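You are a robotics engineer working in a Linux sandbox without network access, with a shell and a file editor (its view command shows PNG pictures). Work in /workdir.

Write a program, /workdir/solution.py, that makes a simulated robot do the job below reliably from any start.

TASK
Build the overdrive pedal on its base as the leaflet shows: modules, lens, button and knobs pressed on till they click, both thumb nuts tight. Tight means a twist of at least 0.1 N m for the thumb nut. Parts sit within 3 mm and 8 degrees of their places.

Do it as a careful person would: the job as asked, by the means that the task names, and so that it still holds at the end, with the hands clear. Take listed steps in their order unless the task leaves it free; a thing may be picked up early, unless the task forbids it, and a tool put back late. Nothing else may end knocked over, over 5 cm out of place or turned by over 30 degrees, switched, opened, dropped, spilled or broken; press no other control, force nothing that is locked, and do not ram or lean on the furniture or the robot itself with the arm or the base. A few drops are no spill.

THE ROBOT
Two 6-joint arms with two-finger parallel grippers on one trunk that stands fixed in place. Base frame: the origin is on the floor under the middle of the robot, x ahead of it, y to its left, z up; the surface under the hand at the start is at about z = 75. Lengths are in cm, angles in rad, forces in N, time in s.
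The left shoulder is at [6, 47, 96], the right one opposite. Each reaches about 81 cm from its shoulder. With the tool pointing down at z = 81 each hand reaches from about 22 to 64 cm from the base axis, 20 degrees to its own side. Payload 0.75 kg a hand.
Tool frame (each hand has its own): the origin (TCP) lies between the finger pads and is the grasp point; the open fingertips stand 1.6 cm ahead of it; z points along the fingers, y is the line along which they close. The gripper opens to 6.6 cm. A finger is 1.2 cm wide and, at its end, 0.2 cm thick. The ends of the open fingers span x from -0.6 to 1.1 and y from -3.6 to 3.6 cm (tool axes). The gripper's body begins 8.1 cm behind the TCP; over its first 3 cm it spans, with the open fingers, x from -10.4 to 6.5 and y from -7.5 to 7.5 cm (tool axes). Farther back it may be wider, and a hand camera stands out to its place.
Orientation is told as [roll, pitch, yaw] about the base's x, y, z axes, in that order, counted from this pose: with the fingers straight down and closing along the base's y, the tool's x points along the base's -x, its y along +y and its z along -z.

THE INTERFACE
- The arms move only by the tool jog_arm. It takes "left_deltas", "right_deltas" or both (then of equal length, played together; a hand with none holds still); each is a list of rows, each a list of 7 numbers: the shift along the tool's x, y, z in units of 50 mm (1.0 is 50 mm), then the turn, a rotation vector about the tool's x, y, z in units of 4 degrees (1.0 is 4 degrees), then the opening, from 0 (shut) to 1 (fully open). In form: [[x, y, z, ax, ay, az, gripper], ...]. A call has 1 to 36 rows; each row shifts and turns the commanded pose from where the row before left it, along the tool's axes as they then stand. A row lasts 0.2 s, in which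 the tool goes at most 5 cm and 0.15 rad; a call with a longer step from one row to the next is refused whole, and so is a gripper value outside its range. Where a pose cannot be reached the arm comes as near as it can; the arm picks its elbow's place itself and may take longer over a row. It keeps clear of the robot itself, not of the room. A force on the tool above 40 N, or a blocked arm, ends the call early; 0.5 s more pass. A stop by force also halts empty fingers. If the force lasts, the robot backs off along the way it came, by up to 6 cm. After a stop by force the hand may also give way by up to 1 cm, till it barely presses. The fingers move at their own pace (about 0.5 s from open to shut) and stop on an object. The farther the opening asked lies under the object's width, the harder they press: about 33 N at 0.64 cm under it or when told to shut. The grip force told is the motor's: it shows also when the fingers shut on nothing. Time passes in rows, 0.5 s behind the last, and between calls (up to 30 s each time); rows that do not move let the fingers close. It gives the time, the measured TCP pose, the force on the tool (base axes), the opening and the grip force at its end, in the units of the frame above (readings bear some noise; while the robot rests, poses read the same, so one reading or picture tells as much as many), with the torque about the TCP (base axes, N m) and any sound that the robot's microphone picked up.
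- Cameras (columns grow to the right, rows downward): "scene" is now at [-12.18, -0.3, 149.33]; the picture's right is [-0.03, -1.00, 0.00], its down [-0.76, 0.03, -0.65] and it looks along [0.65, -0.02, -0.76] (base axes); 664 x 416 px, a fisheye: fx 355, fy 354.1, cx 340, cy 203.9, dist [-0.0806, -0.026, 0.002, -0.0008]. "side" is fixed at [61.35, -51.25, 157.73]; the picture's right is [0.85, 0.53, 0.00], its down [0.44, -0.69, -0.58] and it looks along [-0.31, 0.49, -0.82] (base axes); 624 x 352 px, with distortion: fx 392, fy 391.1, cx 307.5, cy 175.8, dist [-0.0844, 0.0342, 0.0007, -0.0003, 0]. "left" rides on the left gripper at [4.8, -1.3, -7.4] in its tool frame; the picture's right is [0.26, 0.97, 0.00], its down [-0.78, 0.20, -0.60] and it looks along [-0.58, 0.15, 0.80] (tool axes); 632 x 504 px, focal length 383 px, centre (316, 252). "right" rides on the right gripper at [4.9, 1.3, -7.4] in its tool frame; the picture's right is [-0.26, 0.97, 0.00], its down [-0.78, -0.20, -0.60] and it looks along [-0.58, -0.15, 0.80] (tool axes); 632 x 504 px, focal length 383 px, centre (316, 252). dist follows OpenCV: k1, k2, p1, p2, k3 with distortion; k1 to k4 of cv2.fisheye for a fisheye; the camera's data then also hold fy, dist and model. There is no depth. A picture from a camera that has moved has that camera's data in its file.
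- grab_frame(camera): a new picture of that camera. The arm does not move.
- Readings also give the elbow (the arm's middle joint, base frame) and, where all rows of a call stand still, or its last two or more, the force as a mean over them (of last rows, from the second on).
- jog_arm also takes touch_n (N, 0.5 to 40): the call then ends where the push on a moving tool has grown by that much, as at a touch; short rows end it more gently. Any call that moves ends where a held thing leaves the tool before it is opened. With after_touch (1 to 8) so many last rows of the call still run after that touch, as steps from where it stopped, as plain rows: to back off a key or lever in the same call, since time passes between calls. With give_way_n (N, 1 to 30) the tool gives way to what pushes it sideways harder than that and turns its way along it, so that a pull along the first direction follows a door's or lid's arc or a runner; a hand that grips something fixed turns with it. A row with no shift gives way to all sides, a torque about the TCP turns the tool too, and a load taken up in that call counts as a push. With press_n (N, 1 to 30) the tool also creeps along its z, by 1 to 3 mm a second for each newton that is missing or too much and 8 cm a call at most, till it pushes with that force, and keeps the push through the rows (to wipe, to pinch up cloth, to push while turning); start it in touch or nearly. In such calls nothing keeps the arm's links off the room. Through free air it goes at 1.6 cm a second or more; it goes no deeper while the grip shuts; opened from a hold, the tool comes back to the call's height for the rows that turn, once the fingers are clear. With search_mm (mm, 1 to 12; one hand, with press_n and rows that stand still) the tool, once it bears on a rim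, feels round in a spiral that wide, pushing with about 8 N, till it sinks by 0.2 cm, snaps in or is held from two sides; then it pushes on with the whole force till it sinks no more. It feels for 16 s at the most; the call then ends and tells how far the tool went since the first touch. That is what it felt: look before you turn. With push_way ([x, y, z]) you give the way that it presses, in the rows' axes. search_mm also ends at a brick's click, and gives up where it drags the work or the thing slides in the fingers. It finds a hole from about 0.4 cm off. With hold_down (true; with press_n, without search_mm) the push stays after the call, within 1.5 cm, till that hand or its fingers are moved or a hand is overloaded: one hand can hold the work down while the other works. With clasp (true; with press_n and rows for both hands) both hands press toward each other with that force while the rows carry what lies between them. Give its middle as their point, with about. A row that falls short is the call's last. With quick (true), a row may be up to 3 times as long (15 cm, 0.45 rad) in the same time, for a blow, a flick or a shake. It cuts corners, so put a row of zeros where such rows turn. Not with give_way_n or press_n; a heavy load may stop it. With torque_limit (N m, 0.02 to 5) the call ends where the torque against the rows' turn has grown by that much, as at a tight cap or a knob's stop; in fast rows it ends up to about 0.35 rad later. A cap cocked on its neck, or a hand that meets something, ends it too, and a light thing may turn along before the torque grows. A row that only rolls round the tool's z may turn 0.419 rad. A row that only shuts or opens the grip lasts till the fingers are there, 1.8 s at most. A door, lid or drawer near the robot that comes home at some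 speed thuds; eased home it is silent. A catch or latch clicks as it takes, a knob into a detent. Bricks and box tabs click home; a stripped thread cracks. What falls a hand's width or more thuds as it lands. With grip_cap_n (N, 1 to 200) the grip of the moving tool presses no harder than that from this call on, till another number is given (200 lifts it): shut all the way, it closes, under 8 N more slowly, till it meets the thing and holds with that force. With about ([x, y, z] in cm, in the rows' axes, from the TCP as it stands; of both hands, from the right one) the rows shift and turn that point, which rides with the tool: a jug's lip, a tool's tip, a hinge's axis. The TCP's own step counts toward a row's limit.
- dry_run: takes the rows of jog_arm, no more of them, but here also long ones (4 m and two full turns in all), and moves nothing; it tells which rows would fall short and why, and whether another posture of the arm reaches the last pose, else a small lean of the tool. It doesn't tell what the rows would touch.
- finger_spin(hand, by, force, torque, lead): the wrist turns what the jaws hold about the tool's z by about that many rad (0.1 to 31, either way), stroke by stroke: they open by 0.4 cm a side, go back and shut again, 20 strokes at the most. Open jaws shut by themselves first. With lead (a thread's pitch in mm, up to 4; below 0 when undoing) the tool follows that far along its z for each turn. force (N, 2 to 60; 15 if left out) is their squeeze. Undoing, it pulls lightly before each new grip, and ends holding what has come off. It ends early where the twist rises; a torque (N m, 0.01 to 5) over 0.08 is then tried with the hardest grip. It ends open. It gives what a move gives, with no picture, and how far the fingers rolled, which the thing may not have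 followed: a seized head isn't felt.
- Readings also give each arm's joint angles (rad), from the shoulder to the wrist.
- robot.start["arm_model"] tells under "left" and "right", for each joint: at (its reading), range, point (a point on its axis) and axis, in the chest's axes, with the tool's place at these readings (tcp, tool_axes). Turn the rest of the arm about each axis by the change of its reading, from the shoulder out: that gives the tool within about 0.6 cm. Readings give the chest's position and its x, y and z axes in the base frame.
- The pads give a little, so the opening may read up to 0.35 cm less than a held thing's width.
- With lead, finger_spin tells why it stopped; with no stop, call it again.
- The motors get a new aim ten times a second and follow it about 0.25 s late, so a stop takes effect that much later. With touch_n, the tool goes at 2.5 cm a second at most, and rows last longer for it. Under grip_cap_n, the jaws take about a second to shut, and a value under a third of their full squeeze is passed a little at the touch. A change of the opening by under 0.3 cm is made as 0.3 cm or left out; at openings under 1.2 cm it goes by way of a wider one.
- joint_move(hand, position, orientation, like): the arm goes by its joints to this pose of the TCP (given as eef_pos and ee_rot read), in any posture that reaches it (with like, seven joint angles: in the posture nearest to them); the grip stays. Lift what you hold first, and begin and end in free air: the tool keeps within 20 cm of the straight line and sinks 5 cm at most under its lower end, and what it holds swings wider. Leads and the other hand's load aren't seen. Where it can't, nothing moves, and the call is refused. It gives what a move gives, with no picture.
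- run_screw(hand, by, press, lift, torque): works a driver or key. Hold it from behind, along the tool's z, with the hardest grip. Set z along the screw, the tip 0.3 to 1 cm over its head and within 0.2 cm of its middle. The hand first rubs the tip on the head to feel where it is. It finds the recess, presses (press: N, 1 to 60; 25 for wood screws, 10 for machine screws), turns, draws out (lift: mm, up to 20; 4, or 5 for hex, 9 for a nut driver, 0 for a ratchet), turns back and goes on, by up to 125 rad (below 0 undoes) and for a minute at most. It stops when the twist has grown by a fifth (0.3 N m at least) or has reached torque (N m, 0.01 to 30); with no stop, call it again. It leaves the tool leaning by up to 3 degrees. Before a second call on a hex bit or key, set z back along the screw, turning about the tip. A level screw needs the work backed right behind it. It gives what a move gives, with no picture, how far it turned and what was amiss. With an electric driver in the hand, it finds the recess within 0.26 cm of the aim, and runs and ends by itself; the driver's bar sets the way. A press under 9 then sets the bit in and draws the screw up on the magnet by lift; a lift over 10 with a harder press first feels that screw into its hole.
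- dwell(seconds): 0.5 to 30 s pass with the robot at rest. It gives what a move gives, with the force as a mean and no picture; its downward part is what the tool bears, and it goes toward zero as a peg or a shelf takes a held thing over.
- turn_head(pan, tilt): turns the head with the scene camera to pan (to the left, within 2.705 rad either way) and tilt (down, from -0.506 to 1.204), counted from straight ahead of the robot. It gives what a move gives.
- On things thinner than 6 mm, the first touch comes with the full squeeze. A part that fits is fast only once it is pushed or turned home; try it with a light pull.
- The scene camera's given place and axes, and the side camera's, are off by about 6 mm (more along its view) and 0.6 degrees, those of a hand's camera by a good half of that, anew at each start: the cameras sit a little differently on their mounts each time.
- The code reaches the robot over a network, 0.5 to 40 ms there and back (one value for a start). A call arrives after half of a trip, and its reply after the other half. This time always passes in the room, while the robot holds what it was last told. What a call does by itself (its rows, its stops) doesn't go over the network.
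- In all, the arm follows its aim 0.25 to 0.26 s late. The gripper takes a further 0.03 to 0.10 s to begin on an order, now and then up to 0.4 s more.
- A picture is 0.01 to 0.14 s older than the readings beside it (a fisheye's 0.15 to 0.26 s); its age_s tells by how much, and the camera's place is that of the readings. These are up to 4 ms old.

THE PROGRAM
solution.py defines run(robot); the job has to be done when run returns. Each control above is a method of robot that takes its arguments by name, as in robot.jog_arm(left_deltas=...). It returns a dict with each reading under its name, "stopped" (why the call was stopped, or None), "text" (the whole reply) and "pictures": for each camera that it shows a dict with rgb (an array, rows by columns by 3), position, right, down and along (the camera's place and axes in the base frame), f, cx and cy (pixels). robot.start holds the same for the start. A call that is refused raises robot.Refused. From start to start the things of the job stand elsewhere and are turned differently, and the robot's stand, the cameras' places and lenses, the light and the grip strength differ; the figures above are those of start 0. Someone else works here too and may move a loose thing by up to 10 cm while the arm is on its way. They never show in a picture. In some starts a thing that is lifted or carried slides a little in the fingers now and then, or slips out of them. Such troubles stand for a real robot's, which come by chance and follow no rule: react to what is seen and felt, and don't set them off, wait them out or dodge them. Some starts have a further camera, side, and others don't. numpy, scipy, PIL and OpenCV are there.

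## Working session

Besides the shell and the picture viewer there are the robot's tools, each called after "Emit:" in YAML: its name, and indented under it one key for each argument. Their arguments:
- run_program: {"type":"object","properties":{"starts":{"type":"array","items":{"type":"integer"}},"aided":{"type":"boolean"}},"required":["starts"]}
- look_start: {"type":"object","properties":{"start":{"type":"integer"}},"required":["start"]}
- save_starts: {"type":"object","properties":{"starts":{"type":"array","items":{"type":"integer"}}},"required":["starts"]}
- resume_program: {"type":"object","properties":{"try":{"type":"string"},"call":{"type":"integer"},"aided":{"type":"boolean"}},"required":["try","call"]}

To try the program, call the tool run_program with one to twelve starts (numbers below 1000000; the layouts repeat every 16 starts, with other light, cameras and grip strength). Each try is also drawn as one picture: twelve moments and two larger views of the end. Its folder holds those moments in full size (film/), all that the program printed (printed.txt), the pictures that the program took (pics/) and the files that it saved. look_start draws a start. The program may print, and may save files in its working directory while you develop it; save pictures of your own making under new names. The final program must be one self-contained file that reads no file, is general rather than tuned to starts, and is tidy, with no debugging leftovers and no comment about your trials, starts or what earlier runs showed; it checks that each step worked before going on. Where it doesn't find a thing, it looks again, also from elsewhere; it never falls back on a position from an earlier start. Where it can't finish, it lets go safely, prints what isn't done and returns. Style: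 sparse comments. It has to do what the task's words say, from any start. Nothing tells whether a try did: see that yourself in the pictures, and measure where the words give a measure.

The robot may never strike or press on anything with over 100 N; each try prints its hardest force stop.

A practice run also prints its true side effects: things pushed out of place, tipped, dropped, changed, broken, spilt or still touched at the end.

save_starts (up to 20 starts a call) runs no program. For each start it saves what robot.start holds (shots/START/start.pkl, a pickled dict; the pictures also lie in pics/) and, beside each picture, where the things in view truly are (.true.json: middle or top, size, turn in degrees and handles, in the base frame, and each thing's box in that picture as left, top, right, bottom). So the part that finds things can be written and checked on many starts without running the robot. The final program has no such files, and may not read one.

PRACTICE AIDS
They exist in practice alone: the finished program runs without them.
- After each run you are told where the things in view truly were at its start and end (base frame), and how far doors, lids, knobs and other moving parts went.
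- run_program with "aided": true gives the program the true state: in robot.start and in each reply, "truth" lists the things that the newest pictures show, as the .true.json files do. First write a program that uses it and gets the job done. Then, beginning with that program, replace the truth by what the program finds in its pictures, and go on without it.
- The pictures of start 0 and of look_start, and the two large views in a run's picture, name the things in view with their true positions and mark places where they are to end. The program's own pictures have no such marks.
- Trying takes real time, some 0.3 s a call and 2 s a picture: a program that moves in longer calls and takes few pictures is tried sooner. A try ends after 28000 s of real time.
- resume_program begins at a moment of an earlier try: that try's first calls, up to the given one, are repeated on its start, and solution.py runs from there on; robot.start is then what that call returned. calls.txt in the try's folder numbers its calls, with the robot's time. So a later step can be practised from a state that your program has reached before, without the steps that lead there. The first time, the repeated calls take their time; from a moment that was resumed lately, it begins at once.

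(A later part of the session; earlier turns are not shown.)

```bash
cd /workdir; ls; ls dev dev/src; wc -l dev/src/*.py
```

```text
__pycache__
dev
pics
runs
shots
solution.py
start0
t1.py
dev:
L
S
an1.py
an2.py
an3.py
an4.py
ba.py
base0.py
base1.py
big.pkl
devhead.py
dimfit.py
ed.py
final.py
fit_base.py
fit_big.py
fit_board.py
fit_cover.py
fit_finger.py
fit_knob.py
fit_small.py
go.sh
kfit.py
kfit2.py
kfit3.py
kin.py
lib.py
mk.sh
mont.py
moved.py
off.py
ortho.py
poses.pkl
shots.py
show.py
sol_034.py
sol_037.py
sol_037b.py
sol_040.py
sol_041.py
sol_042.py
src
src_ctx5
src_ctx6
src_ctx7
src_ctx8
src_ctx9
t_acq.py
t_crop.py
t_find.py
t_lay.py
t_plan.py
t_scene.py
t_sweep.py
v.py
vote.py
x1.py
x2.py
x3.py
x4.py
x5.py
x6.py
x_survey.py

dev/src:
a_geom.py
b_parts.py
c_vision.py
d_arm.py
e_bench.py
f_find.py
g_plan.py
h_work.py
i_build.py
   230 dev/src/a_geom.py
   163 dev/src/b_parts.py
   305 dev/src/c_vision.py
   287 dev/src/d_arm.py
   335 dev/src/e_bench.py
   206 dev/src/f_find.py
   169 dev/src/g_plan.py
   134 dev/src/h_work.py
   392 dev/src/i_build.py
  2221 total
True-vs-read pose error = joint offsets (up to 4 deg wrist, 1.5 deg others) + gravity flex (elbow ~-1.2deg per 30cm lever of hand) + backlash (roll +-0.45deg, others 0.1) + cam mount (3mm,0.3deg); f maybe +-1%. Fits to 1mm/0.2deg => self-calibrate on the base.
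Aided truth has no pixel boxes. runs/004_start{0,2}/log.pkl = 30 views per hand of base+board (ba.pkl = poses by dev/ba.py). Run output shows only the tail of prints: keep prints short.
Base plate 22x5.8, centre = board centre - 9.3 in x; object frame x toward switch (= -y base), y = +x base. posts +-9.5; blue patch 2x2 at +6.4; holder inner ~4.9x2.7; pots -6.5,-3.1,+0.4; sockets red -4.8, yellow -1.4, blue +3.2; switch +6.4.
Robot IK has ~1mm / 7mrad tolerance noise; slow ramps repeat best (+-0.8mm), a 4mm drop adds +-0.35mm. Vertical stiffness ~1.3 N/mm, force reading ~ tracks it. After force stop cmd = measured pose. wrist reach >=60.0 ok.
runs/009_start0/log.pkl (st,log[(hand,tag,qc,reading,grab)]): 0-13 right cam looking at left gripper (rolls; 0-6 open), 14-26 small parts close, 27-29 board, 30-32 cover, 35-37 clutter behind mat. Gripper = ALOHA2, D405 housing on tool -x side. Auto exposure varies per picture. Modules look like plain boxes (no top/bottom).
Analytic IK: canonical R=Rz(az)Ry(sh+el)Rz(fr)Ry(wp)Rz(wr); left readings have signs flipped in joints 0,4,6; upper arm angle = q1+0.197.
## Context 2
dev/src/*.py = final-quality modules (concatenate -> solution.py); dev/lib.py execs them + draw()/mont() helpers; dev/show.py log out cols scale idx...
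Finger inner faces recede ~4.5 deg toward the root: a held part >=1.2 wide is still visible through the slit from the own camera. Idle hand can act as "watcher" (board, cover).
## Context 8
036: 19,24,28 ok; 20 (spacer against mat edge), 22 (route margin), 23 (bad first anchor) fixed. New lazy-DP planner (first_move), table stages, run()/persist() written. dev/off.py (ck(run,n) offline), dev/t_lay.py seed jitter layouts.. (kinematic dry run), dev/t_acq.py.
037 (aided, 10 parallel ok, 270 MB each): 22,23,27,29,30,31,37 built; 20 (cover: bench dragged, clutter pushed), 25 (no grip blue module), 26 (short spacer, base lifted) failed.
038: rows seem quantised (0.1 mm, 0.01 deg) -> drift of aim belief in slow moves
## Context 9
039 confirmed: rows are rounded to 0.1 mm / 0.01 deg -> Arm.play rounds with error feedback (was the drift behind start26 and noisy pecks). Added way_out (clutter), shoulder spare, trunk check on read pose, best-of-two gauge/locate. Backup dev/src_ctx8.
040 (aided: 20 25 26 33 34 35 38 44 45 46): all 10 built, no side effects. Used start numbers also: 33-35,38,44-46
## Context 10
040's "missing" cases = the mover (one event in ~half of the starts) and two slips in 25. Backup dev/src_ctx9. dev/final.py strips log lines / "# dev" lines -> solution.py
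041 (aided: 48 49 52-56 58-61 63): all 12 built, no side effects; one 40 N stop (53, short spacer grip)
After 041: take() corrects sideways above the part's top before going down (finger had tipped the cover in 55), Arm.bears stops settle/lag wind-up on contact, put_back() last resort, lines wrapped to 120.
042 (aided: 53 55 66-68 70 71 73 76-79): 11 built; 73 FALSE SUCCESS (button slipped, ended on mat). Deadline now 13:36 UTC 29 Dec
```

```bash
cd /workdir; cat dev/src/i_build.py
```

```text
# ---------------------------------------------------------------- putting parts in their places

# where to try next, in cm from the measured place, when a part does not go in
TRIALS = [np.zeros(3)] * 4 + [r * np.array([np.cos(a), np.sin(a), 0])
                              for r, n, first in ((0.08, 4, 0), (0.15, 6, 0.5))
                              for a in first + np.arange(n) * 2 * np.pi / n]
LEANS = np.array([0, 15, 20, 25, 30, 35, 40]) * DEG


class Builder(Worker):
    step = move = watcher = None

    def watch(self, arm, target):
        """Brings the free hand's camera to where it sees the held part and its place from the side."""
        watcher, thing, ranks = self.other(arm), arm.held, []
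        pose = shift(0, 0, self.step.entry) @ target
        centre, hand = apply(pose, thing.shape.middle) - Z, pose @ inv(arm.hold)
        ray = unit(centre - (hand @ arm.mount)[:3, 3])
        pedal = np.vstack([apply(t.pose, t.shape.points[::7]) for t in self.fixed()])
        for yaw, pitch, distance in itertools.product(range(-40, 141, 15), (20, 35), (17, 21, 26)):
            T = self.viewpoint(watcher, centre, distance, hand_pose(-watcher.side * yaw * DEG, pitch * DEG), 25 * DEG)
            if watcher.reaches(T, 57.5):
                eye = T @ watcher.mount
                pieces = watcher.pieces(T, 6.6)[1:] + arm.pieces(hand, arm.width)
                screens = [(shape, inv(eye) @ P, 0.2) for shape, P in pieces]
                view = View(np.zeros((504, 632, 3)), 383, np.array([316, 252]), eye, screens, None)
                part = view.shows(apply(inv(eye) @ pose, thing.shape.points[::5]), self.in_way(view, [thing])).mean()
                across = norm(np.cross(ray, unit(centre - eye[:3, 3])))
                ranks.append((part * view.shows(apply(inv(eye), pedal)).mean() * across / distance, T))
        for _, T in sorted(ranks, key=lambda rank: -rank[0]):
            here, gaps = arm.q, []
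            for arm.q in (arm.joints(target @ inv(arm.hold)), here):
                gaps.append(self.between(watcher, T, 6.6))
            if min(gaps) >= 0.5 and self.room(watcher, T, 6.6) >= 1.5 and (path := self.route(watcher, T, 6.6)):
                watcher.opening, watcher.trim, watcher.anchored = 6.6, np.eye(4), False
                if not watcher.follow(path):
                    log('  watcher at', T[:3, 3], np.arctan2(-T[1, 0], -T[0, 0]) / DEG, -np.arcsin(T[2, 0]) / DEG)
                    return watcher
        return None

    def locate(self, arm, loose=1.0):
        """Measures where the held part is on what is to carry it, from both hands' pictures."""
        thing, fixed = arm.held, self.fixed()
        arms = [arm, self.watcher] if self.watcher else [arm]
        views = [self.look(a) for a in arms]
        bodies = [(NEST, self.base.pose, "nest"), (PLATE, self.base.pose, "base")] + [
            (t.shape, t.pose, t.kind if t.sort.big else t.step.carrier) for t in fixed if t.step]
        free = sorted({owner for _, _, owner in bodies} - {self.step.carrier})
        play, pedal = np.array([0.04, 0.04, 0.02, 0.01, 0.002, 0.003]), inv(self.base.pose)
        terms = [(view, shape) for view in views for shape in [thing.shape] + [body[0] for body in bodies]]

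        def attempt(hold, loose):
            doubts = [np.linalg.cholesky(self.calibration.doubt(a)) for a in arms]
            slack = np.array([0.05, 0.015, 0.04, 0.003, 0.01, 0.003]) * loose

            def cameras(x):
                return [self.base.pose @ inv(twist(doubt @ y)) @ pedal @ view.pose
                        for view, doubt, y in zip(views, doubts, x[6:].reshape(-1, 6))]

            def place(x):
                eyes = cameras(x)
                moves = {owner: self.base.pose @ twist(y * play) @ pedal
                         for owner, y in zip(free, x.reshape(-1, 6)[1 + len(arms):])}
                poses = [eyes[0] @ inv(arm.mount) @ nudge(hold, x[:6] * slack)]
                poses += [moves.get(owner, np.eye(4)) @ pose for _, pose, owner in bodies]
                return [back @ pose for back in map(inv, eyes) for pose in poses]

            fit = Fit(terms, place, np.ones(6 * (1 + len(arms) + len(free))), (10, 6, 4, 3) if loose > 1 else (8, 4, 3),
                      hiding=lambda view: self.in_way(view, fixed + [thing]), faith=0.4)
            support, seen = fit.support[::len(bodies) + 1], fit.seen[::len(bodies) + 1]
            log('  locate', np.round(support, 2), np.round(seen), fit.merit, np.round(np.reshape(fit.seen, (len(arms), -1))[:, 1:].sum(1)), 'moved', gap(thing.pose, cameras(fit.x)[0] @ inv(arm.mount) @ nudge(hold, fit.x[:6] * slack))[:3] * 10, 'hold', fit.x[:6] * slack * np.repeat((10, 1 / DEG), 3))
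            merit = np.average(support, weights=seen) if sum(seen) > 12 else 1
            return merit, nudge(hold, fit.x[:6] * slack), cameras(fit.x)

        def adopt(eyes):
            for a, view, eye in zip(arms, views, eyes):
                view.pose = eye
                self.trim(a, eye)

        merit, hold, eyes = attempt(arm.hold, loose)
        if merit < 0.58:
            adopt(eyes)
            other = attempt(self.slid(arm, views), 4)
            merit, hold, eyes = other if other[0] > merit + 0.08 else (merit, hold, eyes)
        if merit < 0.28:
            raise Trouble(f"the {thing.kind} is not seen in the fingers")
        arm.hold = hold
        adopt(eyes)

    def pecks(self, arm, target, entry):
        """Lowers the held part over its pins, allowing for its misses; yields whenever it is past their tips."""
        thing, lead = arm.held, np.zeros(6)
        spots = np.array([(x, 0, 0) for x in POSTS]) * thing.sort.big
        aside = 0.18 * unit(np.cross(Z, target[:3, 3] - arm.shoulder))
        for n, trial in enumerate(TRIALS):
            goal = shift(*trial + Z * entry) @ target
            T = nudge(goal, lead) @ inv(arm.hold)
            way = [shift(0, 0, max((apply(goal, spots) - apply(thing.pose, spots))[:, 2].max() + 0.5, 0)) @ arm.tool(),
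                   shift(*aside + Z * 0.65) @ T, *(shift(0, 0, height) @ T for height in (0.45, 0.2, -0.4))]
            arm.follow([arm.joints(P) for P in way], 0.12, free=False)
            self.locate(arm)
            log('   PECK', trial[:2] * 10, lead[[0, 1, 2, 5]] * (10, 10, 10, 1 / DEG), gap(shift(0, 0, entry) @ target, thing.pose) * np.repeat((10, 1 / DEG), 3), where(thing), arm.force)
            miss = gap(goal, thing.pose) + np.r_[Z * (0.4 - max(arm.force[2] - 1, 0) / 13), 0, 0, 0]
            lead -= np.clip(miss, -0.4, 0.4) * (1, 1, 0.7, 0, 0, thing.sort.big) * max(0.9 / (1 + 0.6 * n), 0.4)
            if (apply(thing.pose, spots) - apply(target, spots))[:, 2].max() < entry - 0.12:
                yield

    def tucks(self, arm, target, entry):
        """Sets a box into its frame, one corner first and drawn to the walls; yields whenever it is in."""
        thing = arm.held
        size, centre = thing.sort.size[:2], target[:3, 3] + Z * thing.sort.foot
        sides = target[:3, :2] * size / 2

        def pose(signs, outward, height, tilt):
            ways = unit(sides.T) * np.array(signs)[:, None]
            corner = centre + sides @ signs
            tipped = turn(np.cross(Z, (tilt / size) @ ways))
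            there = corner + outward * ways.sum(0) + Z * height
            return shift(*there) @ tipped @ shift(*-corner) @ target @ inv(arm.hold)

        corners = [signs for signs in itertools.product((1, -1), repeat=2)
                   if arm.reaches(pose(signs, 0, entry, 0.3), 59.5)]
        corners.sort(key=lambda signs: arm.stretch(pose(signs, 0, entry, 0.3)))
        for signs, draw in zip((corners[:1] * 2 + corners) * 2, itertools.cycle((0.16, 0.1, 0.22))):
            if (low := target[2, 3] + entry + 0.4 - thing.pose[2, 3]) > 0:
                arm.line(shift(0, 0, low) @ arm.tool(), 0.3, free=False)
            arm.line(pose(signs, -0.15, entry + 0.4, 0.3), 0.5)
            self.locate(arm)
            log('   above', gap(pose(signs, -0.15, entry + 0.4, 0.3), arm.tool()) * np.repeat((10, 1 / DEG), 3), where(thing), signs)
            dip = pose(signs, -0.15, entry - 0.22, 0.3)
            arm.line(dip, 0.15, free=False)
            log('   dip', gap(dip, arm.tool())[:3] * 10, arm.force)
            level = entry - 0.22 + np.clip(gap(arm.tool(), dip)[2], -0.2, 0.1)
            way = [(-0.1, level, 0.3), (draw, level, 0.3),
                   *((draw, level - 0.1, tilt) for tilt in (0.25, 0.2, 0.15, 0.1, 0.05, 0)), (0.08, level - 0.2, 0)]
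            arm.follow([arm.joints(pose(signs, *point)) for point in way], 0.15, free=False)
            self.locate(arm)
            log('   TUCK', gap(shift(0, 0, entry) @ target, thing.pose) * np.repeat((10, 1 / DEG), 3), where(thing), arm.force)
            upright = lean(inv(target) @ thing.pose) < 0.12 / size.max() + 0.03
            if upright and thing.pose[2, 3] - target[2, 3] < entry - 0.05:
                yield

    def lower(self, arm, target, height):
        """Lets the held part down its guides, to a height over its place; where it sticks, it is eased to and fro."""
        inward = unit((arm.shoulder - target[:3, 3]) * (1, 1, 0))
        for ease in (0.04, 0.16, 0.28, -0.06, 0.1):
            T = shift(*inward * ease + Z * height) @ target @ inv(arm.hold)
            left = gap(T, arm.tool())[2]
            if ease != 0.04:
                arm.line(shift(0, 0, left + 0.3) @ T, 0.25, free=False)
            while left > 0.12:
                before, goal = left, max(left - 0.8, -0.05)
                arm.line(shift(0, 0, goal) @ T, 0.25, free=False)
                left = gap(T, arm.tool())[2]
                log('   lower', ease, gap(target, arm.held.pose) * np.repeat((10, 1 / DEG), 3), arm.force)
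                if left - goal > 0.6 * (before - goal) or arm.force[2] > 7:
                    break
            if left < 0.25:
                return

    def press(self, arm, most):
        """Pushes down harder and harder, till something clicks."""
        force, gain, before = 0, 1.2, arm.tool()
        for goal in (most / 3, most * 2 / 3, most * 0.87, most):
            if not arm.clicked and before[2, 3] - arm.tool()[2, 3] < 0.7:
                forces = np.linspace(force, goal / gain, 4)
                force = forces[-1]
                stopped = arm.push([*forces[1:], force])
                log('   push', force, gap(before, arm.tool()) * np.repeat((10, 1 / DEG), 3), arm.force, stopped, arm.clicked)
                if stopped:
                    break
                gain = np.clip((gain + arm.force[2] / force) / 2, 0.8, 1.6) if goal > 13 else gain
        arm.relax()

    def thumb(self, arm, thing):
        """Presses on a part's top with the shut fingertips."""
        T = arm.tool()
        tip = np.array([PAD - np.clip(T[2, 0] * 4, -0.4, 0.4), 0, TIP])
        T = shift(*thing.centre + Z * thing.sort.size[2] / 2 - apply(T, tip)) @ T
        arm.grip(0)
        arm.settle(shift(0, 0, 0.4) @ T, 0.1, 3)
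        arm.line(shift(0, 0, -0.1) @ T, 0.15, free=False)
        self.press(arm, 35)
        arm.line(shift(0, 0, 2) @ T, 0.7)

    def stance(self, arm, target):
        """How far the hand can turn each way round a nut, its pose as a function of that turn, and its pitch."""
        out, best = np.arctan2(*(target[:3, 3] - arm.shoulder)[1::-1]), (0, None, 0)
        for pitch in LEANS:
            def pose(angle, height=0.0, pitch=pitch):
                return (shift(*target[:3, 3] + Z * (height + 0.45 * np.sin(pitch))) @ hand_pose(out - angle, pitch)
                        @ shift(-PAD * (0.3 if pitch == 0 else 1), 0, 0.3 - TIP))

            span, stretch = 0, 58.5 if pitch else 59.2
            while span < 2.5 and all(arm.reaches(pose(a, 0.5), stretch) for a in (span + 0.1, -span - 0.1)):
                span += 0.1
            best = max(best, (span, pose, pitch), key=lambda stance: stance[0])
            if span > 1.15:
                break
        if best[0] < 0.3:
            raise Trouble("a nut is out of reach")
        return best

    def screw(self, thing):
        """Runs a nut down its post, stroke by stroke, till it is tight."""
        arm = min(self.arms, key=lambda arm: norm(arm.shoulder - thing.centre))
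        span, pose, pitch = self.stance(arm, thing.pose)
        log('   stance', span, pitch / DEG)

        def swing(first, last, height, pace, **options):
            if pitch:
                path = [arm.joints(pose(a, height)) for a in np.linspace(first, last, 12)[1:]]
                return arm.follow(path, 4 * pace, free=False, **options)
            return arm.roll(last - first, pace, **options)

        def stroke(reach, pace, torque):
            nonlocal angle, turned
            height = max(0.5 - 0.013 * turned, 0)
            swing(angle, -reach, height, 0.4)
            arm.settle(pose(-reach, height), 0.15, 3)
            start = arm.tool()
            arm.grip(0)
            caught = -0.3 < arm.width - 1.67 < 0.15
            if caught and not pitch and turned < 12:
                arm.push([4, 7])
            stopped = caught and swing(-reach, reach, height - 0.2, pace, torque_limit=torque)
            angle = reach if caught and not stopped else wrap(-gap(start, arm.tool())[5] - reach)
            turned += angle + reach
            log('   stroke', turned, stopped, gap(pose(-reach, height), start)[:3] * 10, gap(pose(angle, height), arm.tool())[:3] * 10, arm.force, arm.torque, (arm.aim - arm.q)[5] * 1e3, arm.width, where(thing))
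            arm.grip(2.6)
            if not caught:
                arm.line(shift(0, 0, 2.5) @ arm.tool(), 1.0)
                self.verify(thing, thing.step, [arm], height)
                raise Trouble("a nut was not caught")
            return stopped

        self.park(self.other(arm))
        self.travel(arm, pose(0, 2), 2.6)
        self.anchor(arm, self.look(arm), False)
        arm.line(pose(0, 0.5), 0.5)
        angle = turned = 0
        while turned < 11 * 2 * np.pi:
            if stroke(span, 0.25, 0.09):
                stroke(0.25, 0.04, 0.2)
                if stroke(0.3, 0.04, 0.11):
                    arm.line(shift(0, 0, 2.5) @ arm.tool(), 1.0)
                    return
        raise Trouble("a nut did not get tight")

    def insert(self, arm, target):
        """Brings the held part down onto its seat, and presses it if it is to click."""
        step, thing = self.step, arm.held
        self.locate(arm, 3)
        for height in (step.rise - 0.7, step.entry + 1.0) if step.kind == "cover" else (step.entry + 0.5,):
            log('   near', gap(target, thing.pose) * np.repeat((10, 1 / DEG), 3), where(thing))
            arm.line(shift(0, 0, height) @ target @ inv(arm.hold), 0.3)
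            self.locate(arm)
        for _ in (self.pecks if thing.sort.round or thing.sort.big else self.tucks)(arm, target, step.entry):
            self.lower(arm, target, step.halt)
            self.locate(arm)
            log('   down', gap(target, thing.pose) * np.repeat((10, 1 / DEG), 3), where(thing), arm.force)
            if step.clicks and thing.pose[2, 3] - target[2, 3] < step.halt + 0.3:
                self.press(arm, 28)
                if arm.clicked:
                    return
                self.locate(arm, 3)
                log('   pressed', gap(target, thing.pose) * np.repeat((10, 1 / DEG), 3), where(thing), arm.force)
            if thing.pose[2, 3] - target[2, 3] < min(step.halt + (0.25 if step.clicks else 0.35), step.entry - 0.07):
                return
        raise Trouble(f"the {thing.kind} did not go in")

    def verify(self, thing, step, arms, height):
        """Makes sure that a part which was let go of sits in its place."""
        views, target, thing.step = [], thing.pose, None
        for arm in arms:
            view = self.look(arm)
            self.anchor(arm, view, False)
            views.append(view.around(thing.centre, thing.shape.radius + 1.5))
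        halted = shift(0, 0, height) @ target
        sigma = [0.15, 0.15, 0.25, 0.03, 0.03, 1e-4 if thing.sort.round else 0.03]
        pose, score = self.refit(thing.shape, halted, views, sigma, (8, 4, 3), thing)
        off = norm(apply(pose, thing.shape.points) - apply(halted, thing.shape.points), axis=1).max()
        log('   verify', score, off * 10, gap(halted, pose) * np.repeat((10, 1 / DEG), 3), [v.doubt for v in views], where(thing))
        if score < 0.35:
            raise Lost(thing)
        if off > 0.35 + step.halt:
            thing.pose = pose
            raise Trouble(f"the {thing.kind} is not in its place")
        thing.step = step

    def mount(self, step, move):
        arm, target = move.arm, move.target
        thing, arm.clicked = arm.held, False
        self.trying = arm, target @ inv(move.hold)
        self.travel(arm, shift(0, 0, step.rise) @ target @ inv(arm.hold))
        self.watcher = self.watch(arm, target)
        self.insert(arm, target)
        height = thing.pose[2, 3] - target[2, 3]
        self.let_go(arm, move.release, max(step.rise, 2.2))
        thing.pose = target
        if step.clicks and not arm.clicked and (height > 0.12 or not thing.sort.flips):
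            self.thumb(arm, thing)
        if step.clicks and not arm.clicked:
            if "module" in thing.kind:
                thing.sort, thing.pose = thing.sort.oriented, self.place_of(step) @ turn(X * np.pi)
            self.trying = None
            raise Trouble(f"the {thing.kind} did not click")
        if step.clicks:
            thing.step = step
        else:
            self.verify(thing, step, [a for a in (arm, self.watcher) if a], step.halt)
        log('   DONE', thing.kind, where(thing))

    def put_back(self, arm):
        """Returns the held part to a free spot; where the way is barred, it is laid down under the hand."""
        move, thing = self.move, arm.held
        low = self.place_of(self.step)[2, 3] + self.step.rise - thing.pose[2, 3]
        if self.on_pedal(thing.pose) and low > 0:
            arm.line(shift(0, 0, low) @ arm.tool(), 0.5, free=False)
        spot = (move.target, move.release) if self.on_pedal(move.source) else (move.source, move.opening)
        for _ in range(3):
            try:
                return self.set_down(arm, *spot)
            except Trouble:
                if not arm.held:
                    raise
        height = (thing.corners[:, 2] - self.surface(thing.corners)).min()
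        arm.line(shift(0, 0, -height) @ arm.tool(), 0.4, free=False, touch_n=20)
        self.let_go(arm, move.opening, 4)
        raise Lost(thing)

    def free_hands(self):
        """Puts down what the hands hold, and lifts them clear."""
        for arm in self.arms:
            if arm.held:
                self.put_back(arm)
            elif self.room(arm, arm.tool(), arm.width) < 1:
                self.let_go(arm, max(arm.opening, arm.width), 3)

    def persist(self, task, tries):
        """Works at a task till it is done; after trouble, the hands are freed and a missing part is sought."""
        lost = None
        for left in reversed(range(tries)):
            try:
                self.free_hands()
                if lost:
                    thing, lost = lost, None
                    self.seek(thing)
                return task()
            except Exception as trouble:
                log('TROUBLE', trouble, '' if isinstance(trouble, Trouble) else traceback.format_exc())
                if not left:
                    raise Trouble(str(trouble)) from trouble
                print(f"Trying again, as {trouble}.")
                if isinstance(trouble, Lost):
                    lost = trouble.thing
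                elif self.trying:
                    self.failed.append(self.trying)
                self.trying = None

    def get_ready(self):
        self.base, self.calibration, self.mat, self.things = None, None, None, []
        self.survey(self.calibrate())

    def carry_out(self, step):
        self.step = step
        if not any(thing.step is step for thing in self.things):
            self.mount(step, self.fetch(step))
        if step.kind == "nut":
            self.screw(next(thing for thing in self.things if thing.step is step))

    def stand_clear(self):
        for arm in self.arms:
            self.park(arm)


def run(robot):
    builder, steps = Builder(robot), list(STEPS)
    try:
        builder.persist(builder.get_ready, 3)
        while steps:
            builder.persist(lambda: builder.carry_out(steps[0]), 12)
            steps.pop(0)
        print("The pedal is built.")
    except Trouble as trouble:
        print(f"Stopped: {trouble}. Not done: {', '.join(step.kind for step in steps)}.")
    try:
        builder.persist(builder.stand_clear, 3)
    except Trouble as trouble:
        print(f"The hands are not clear: {trouble}.")
```

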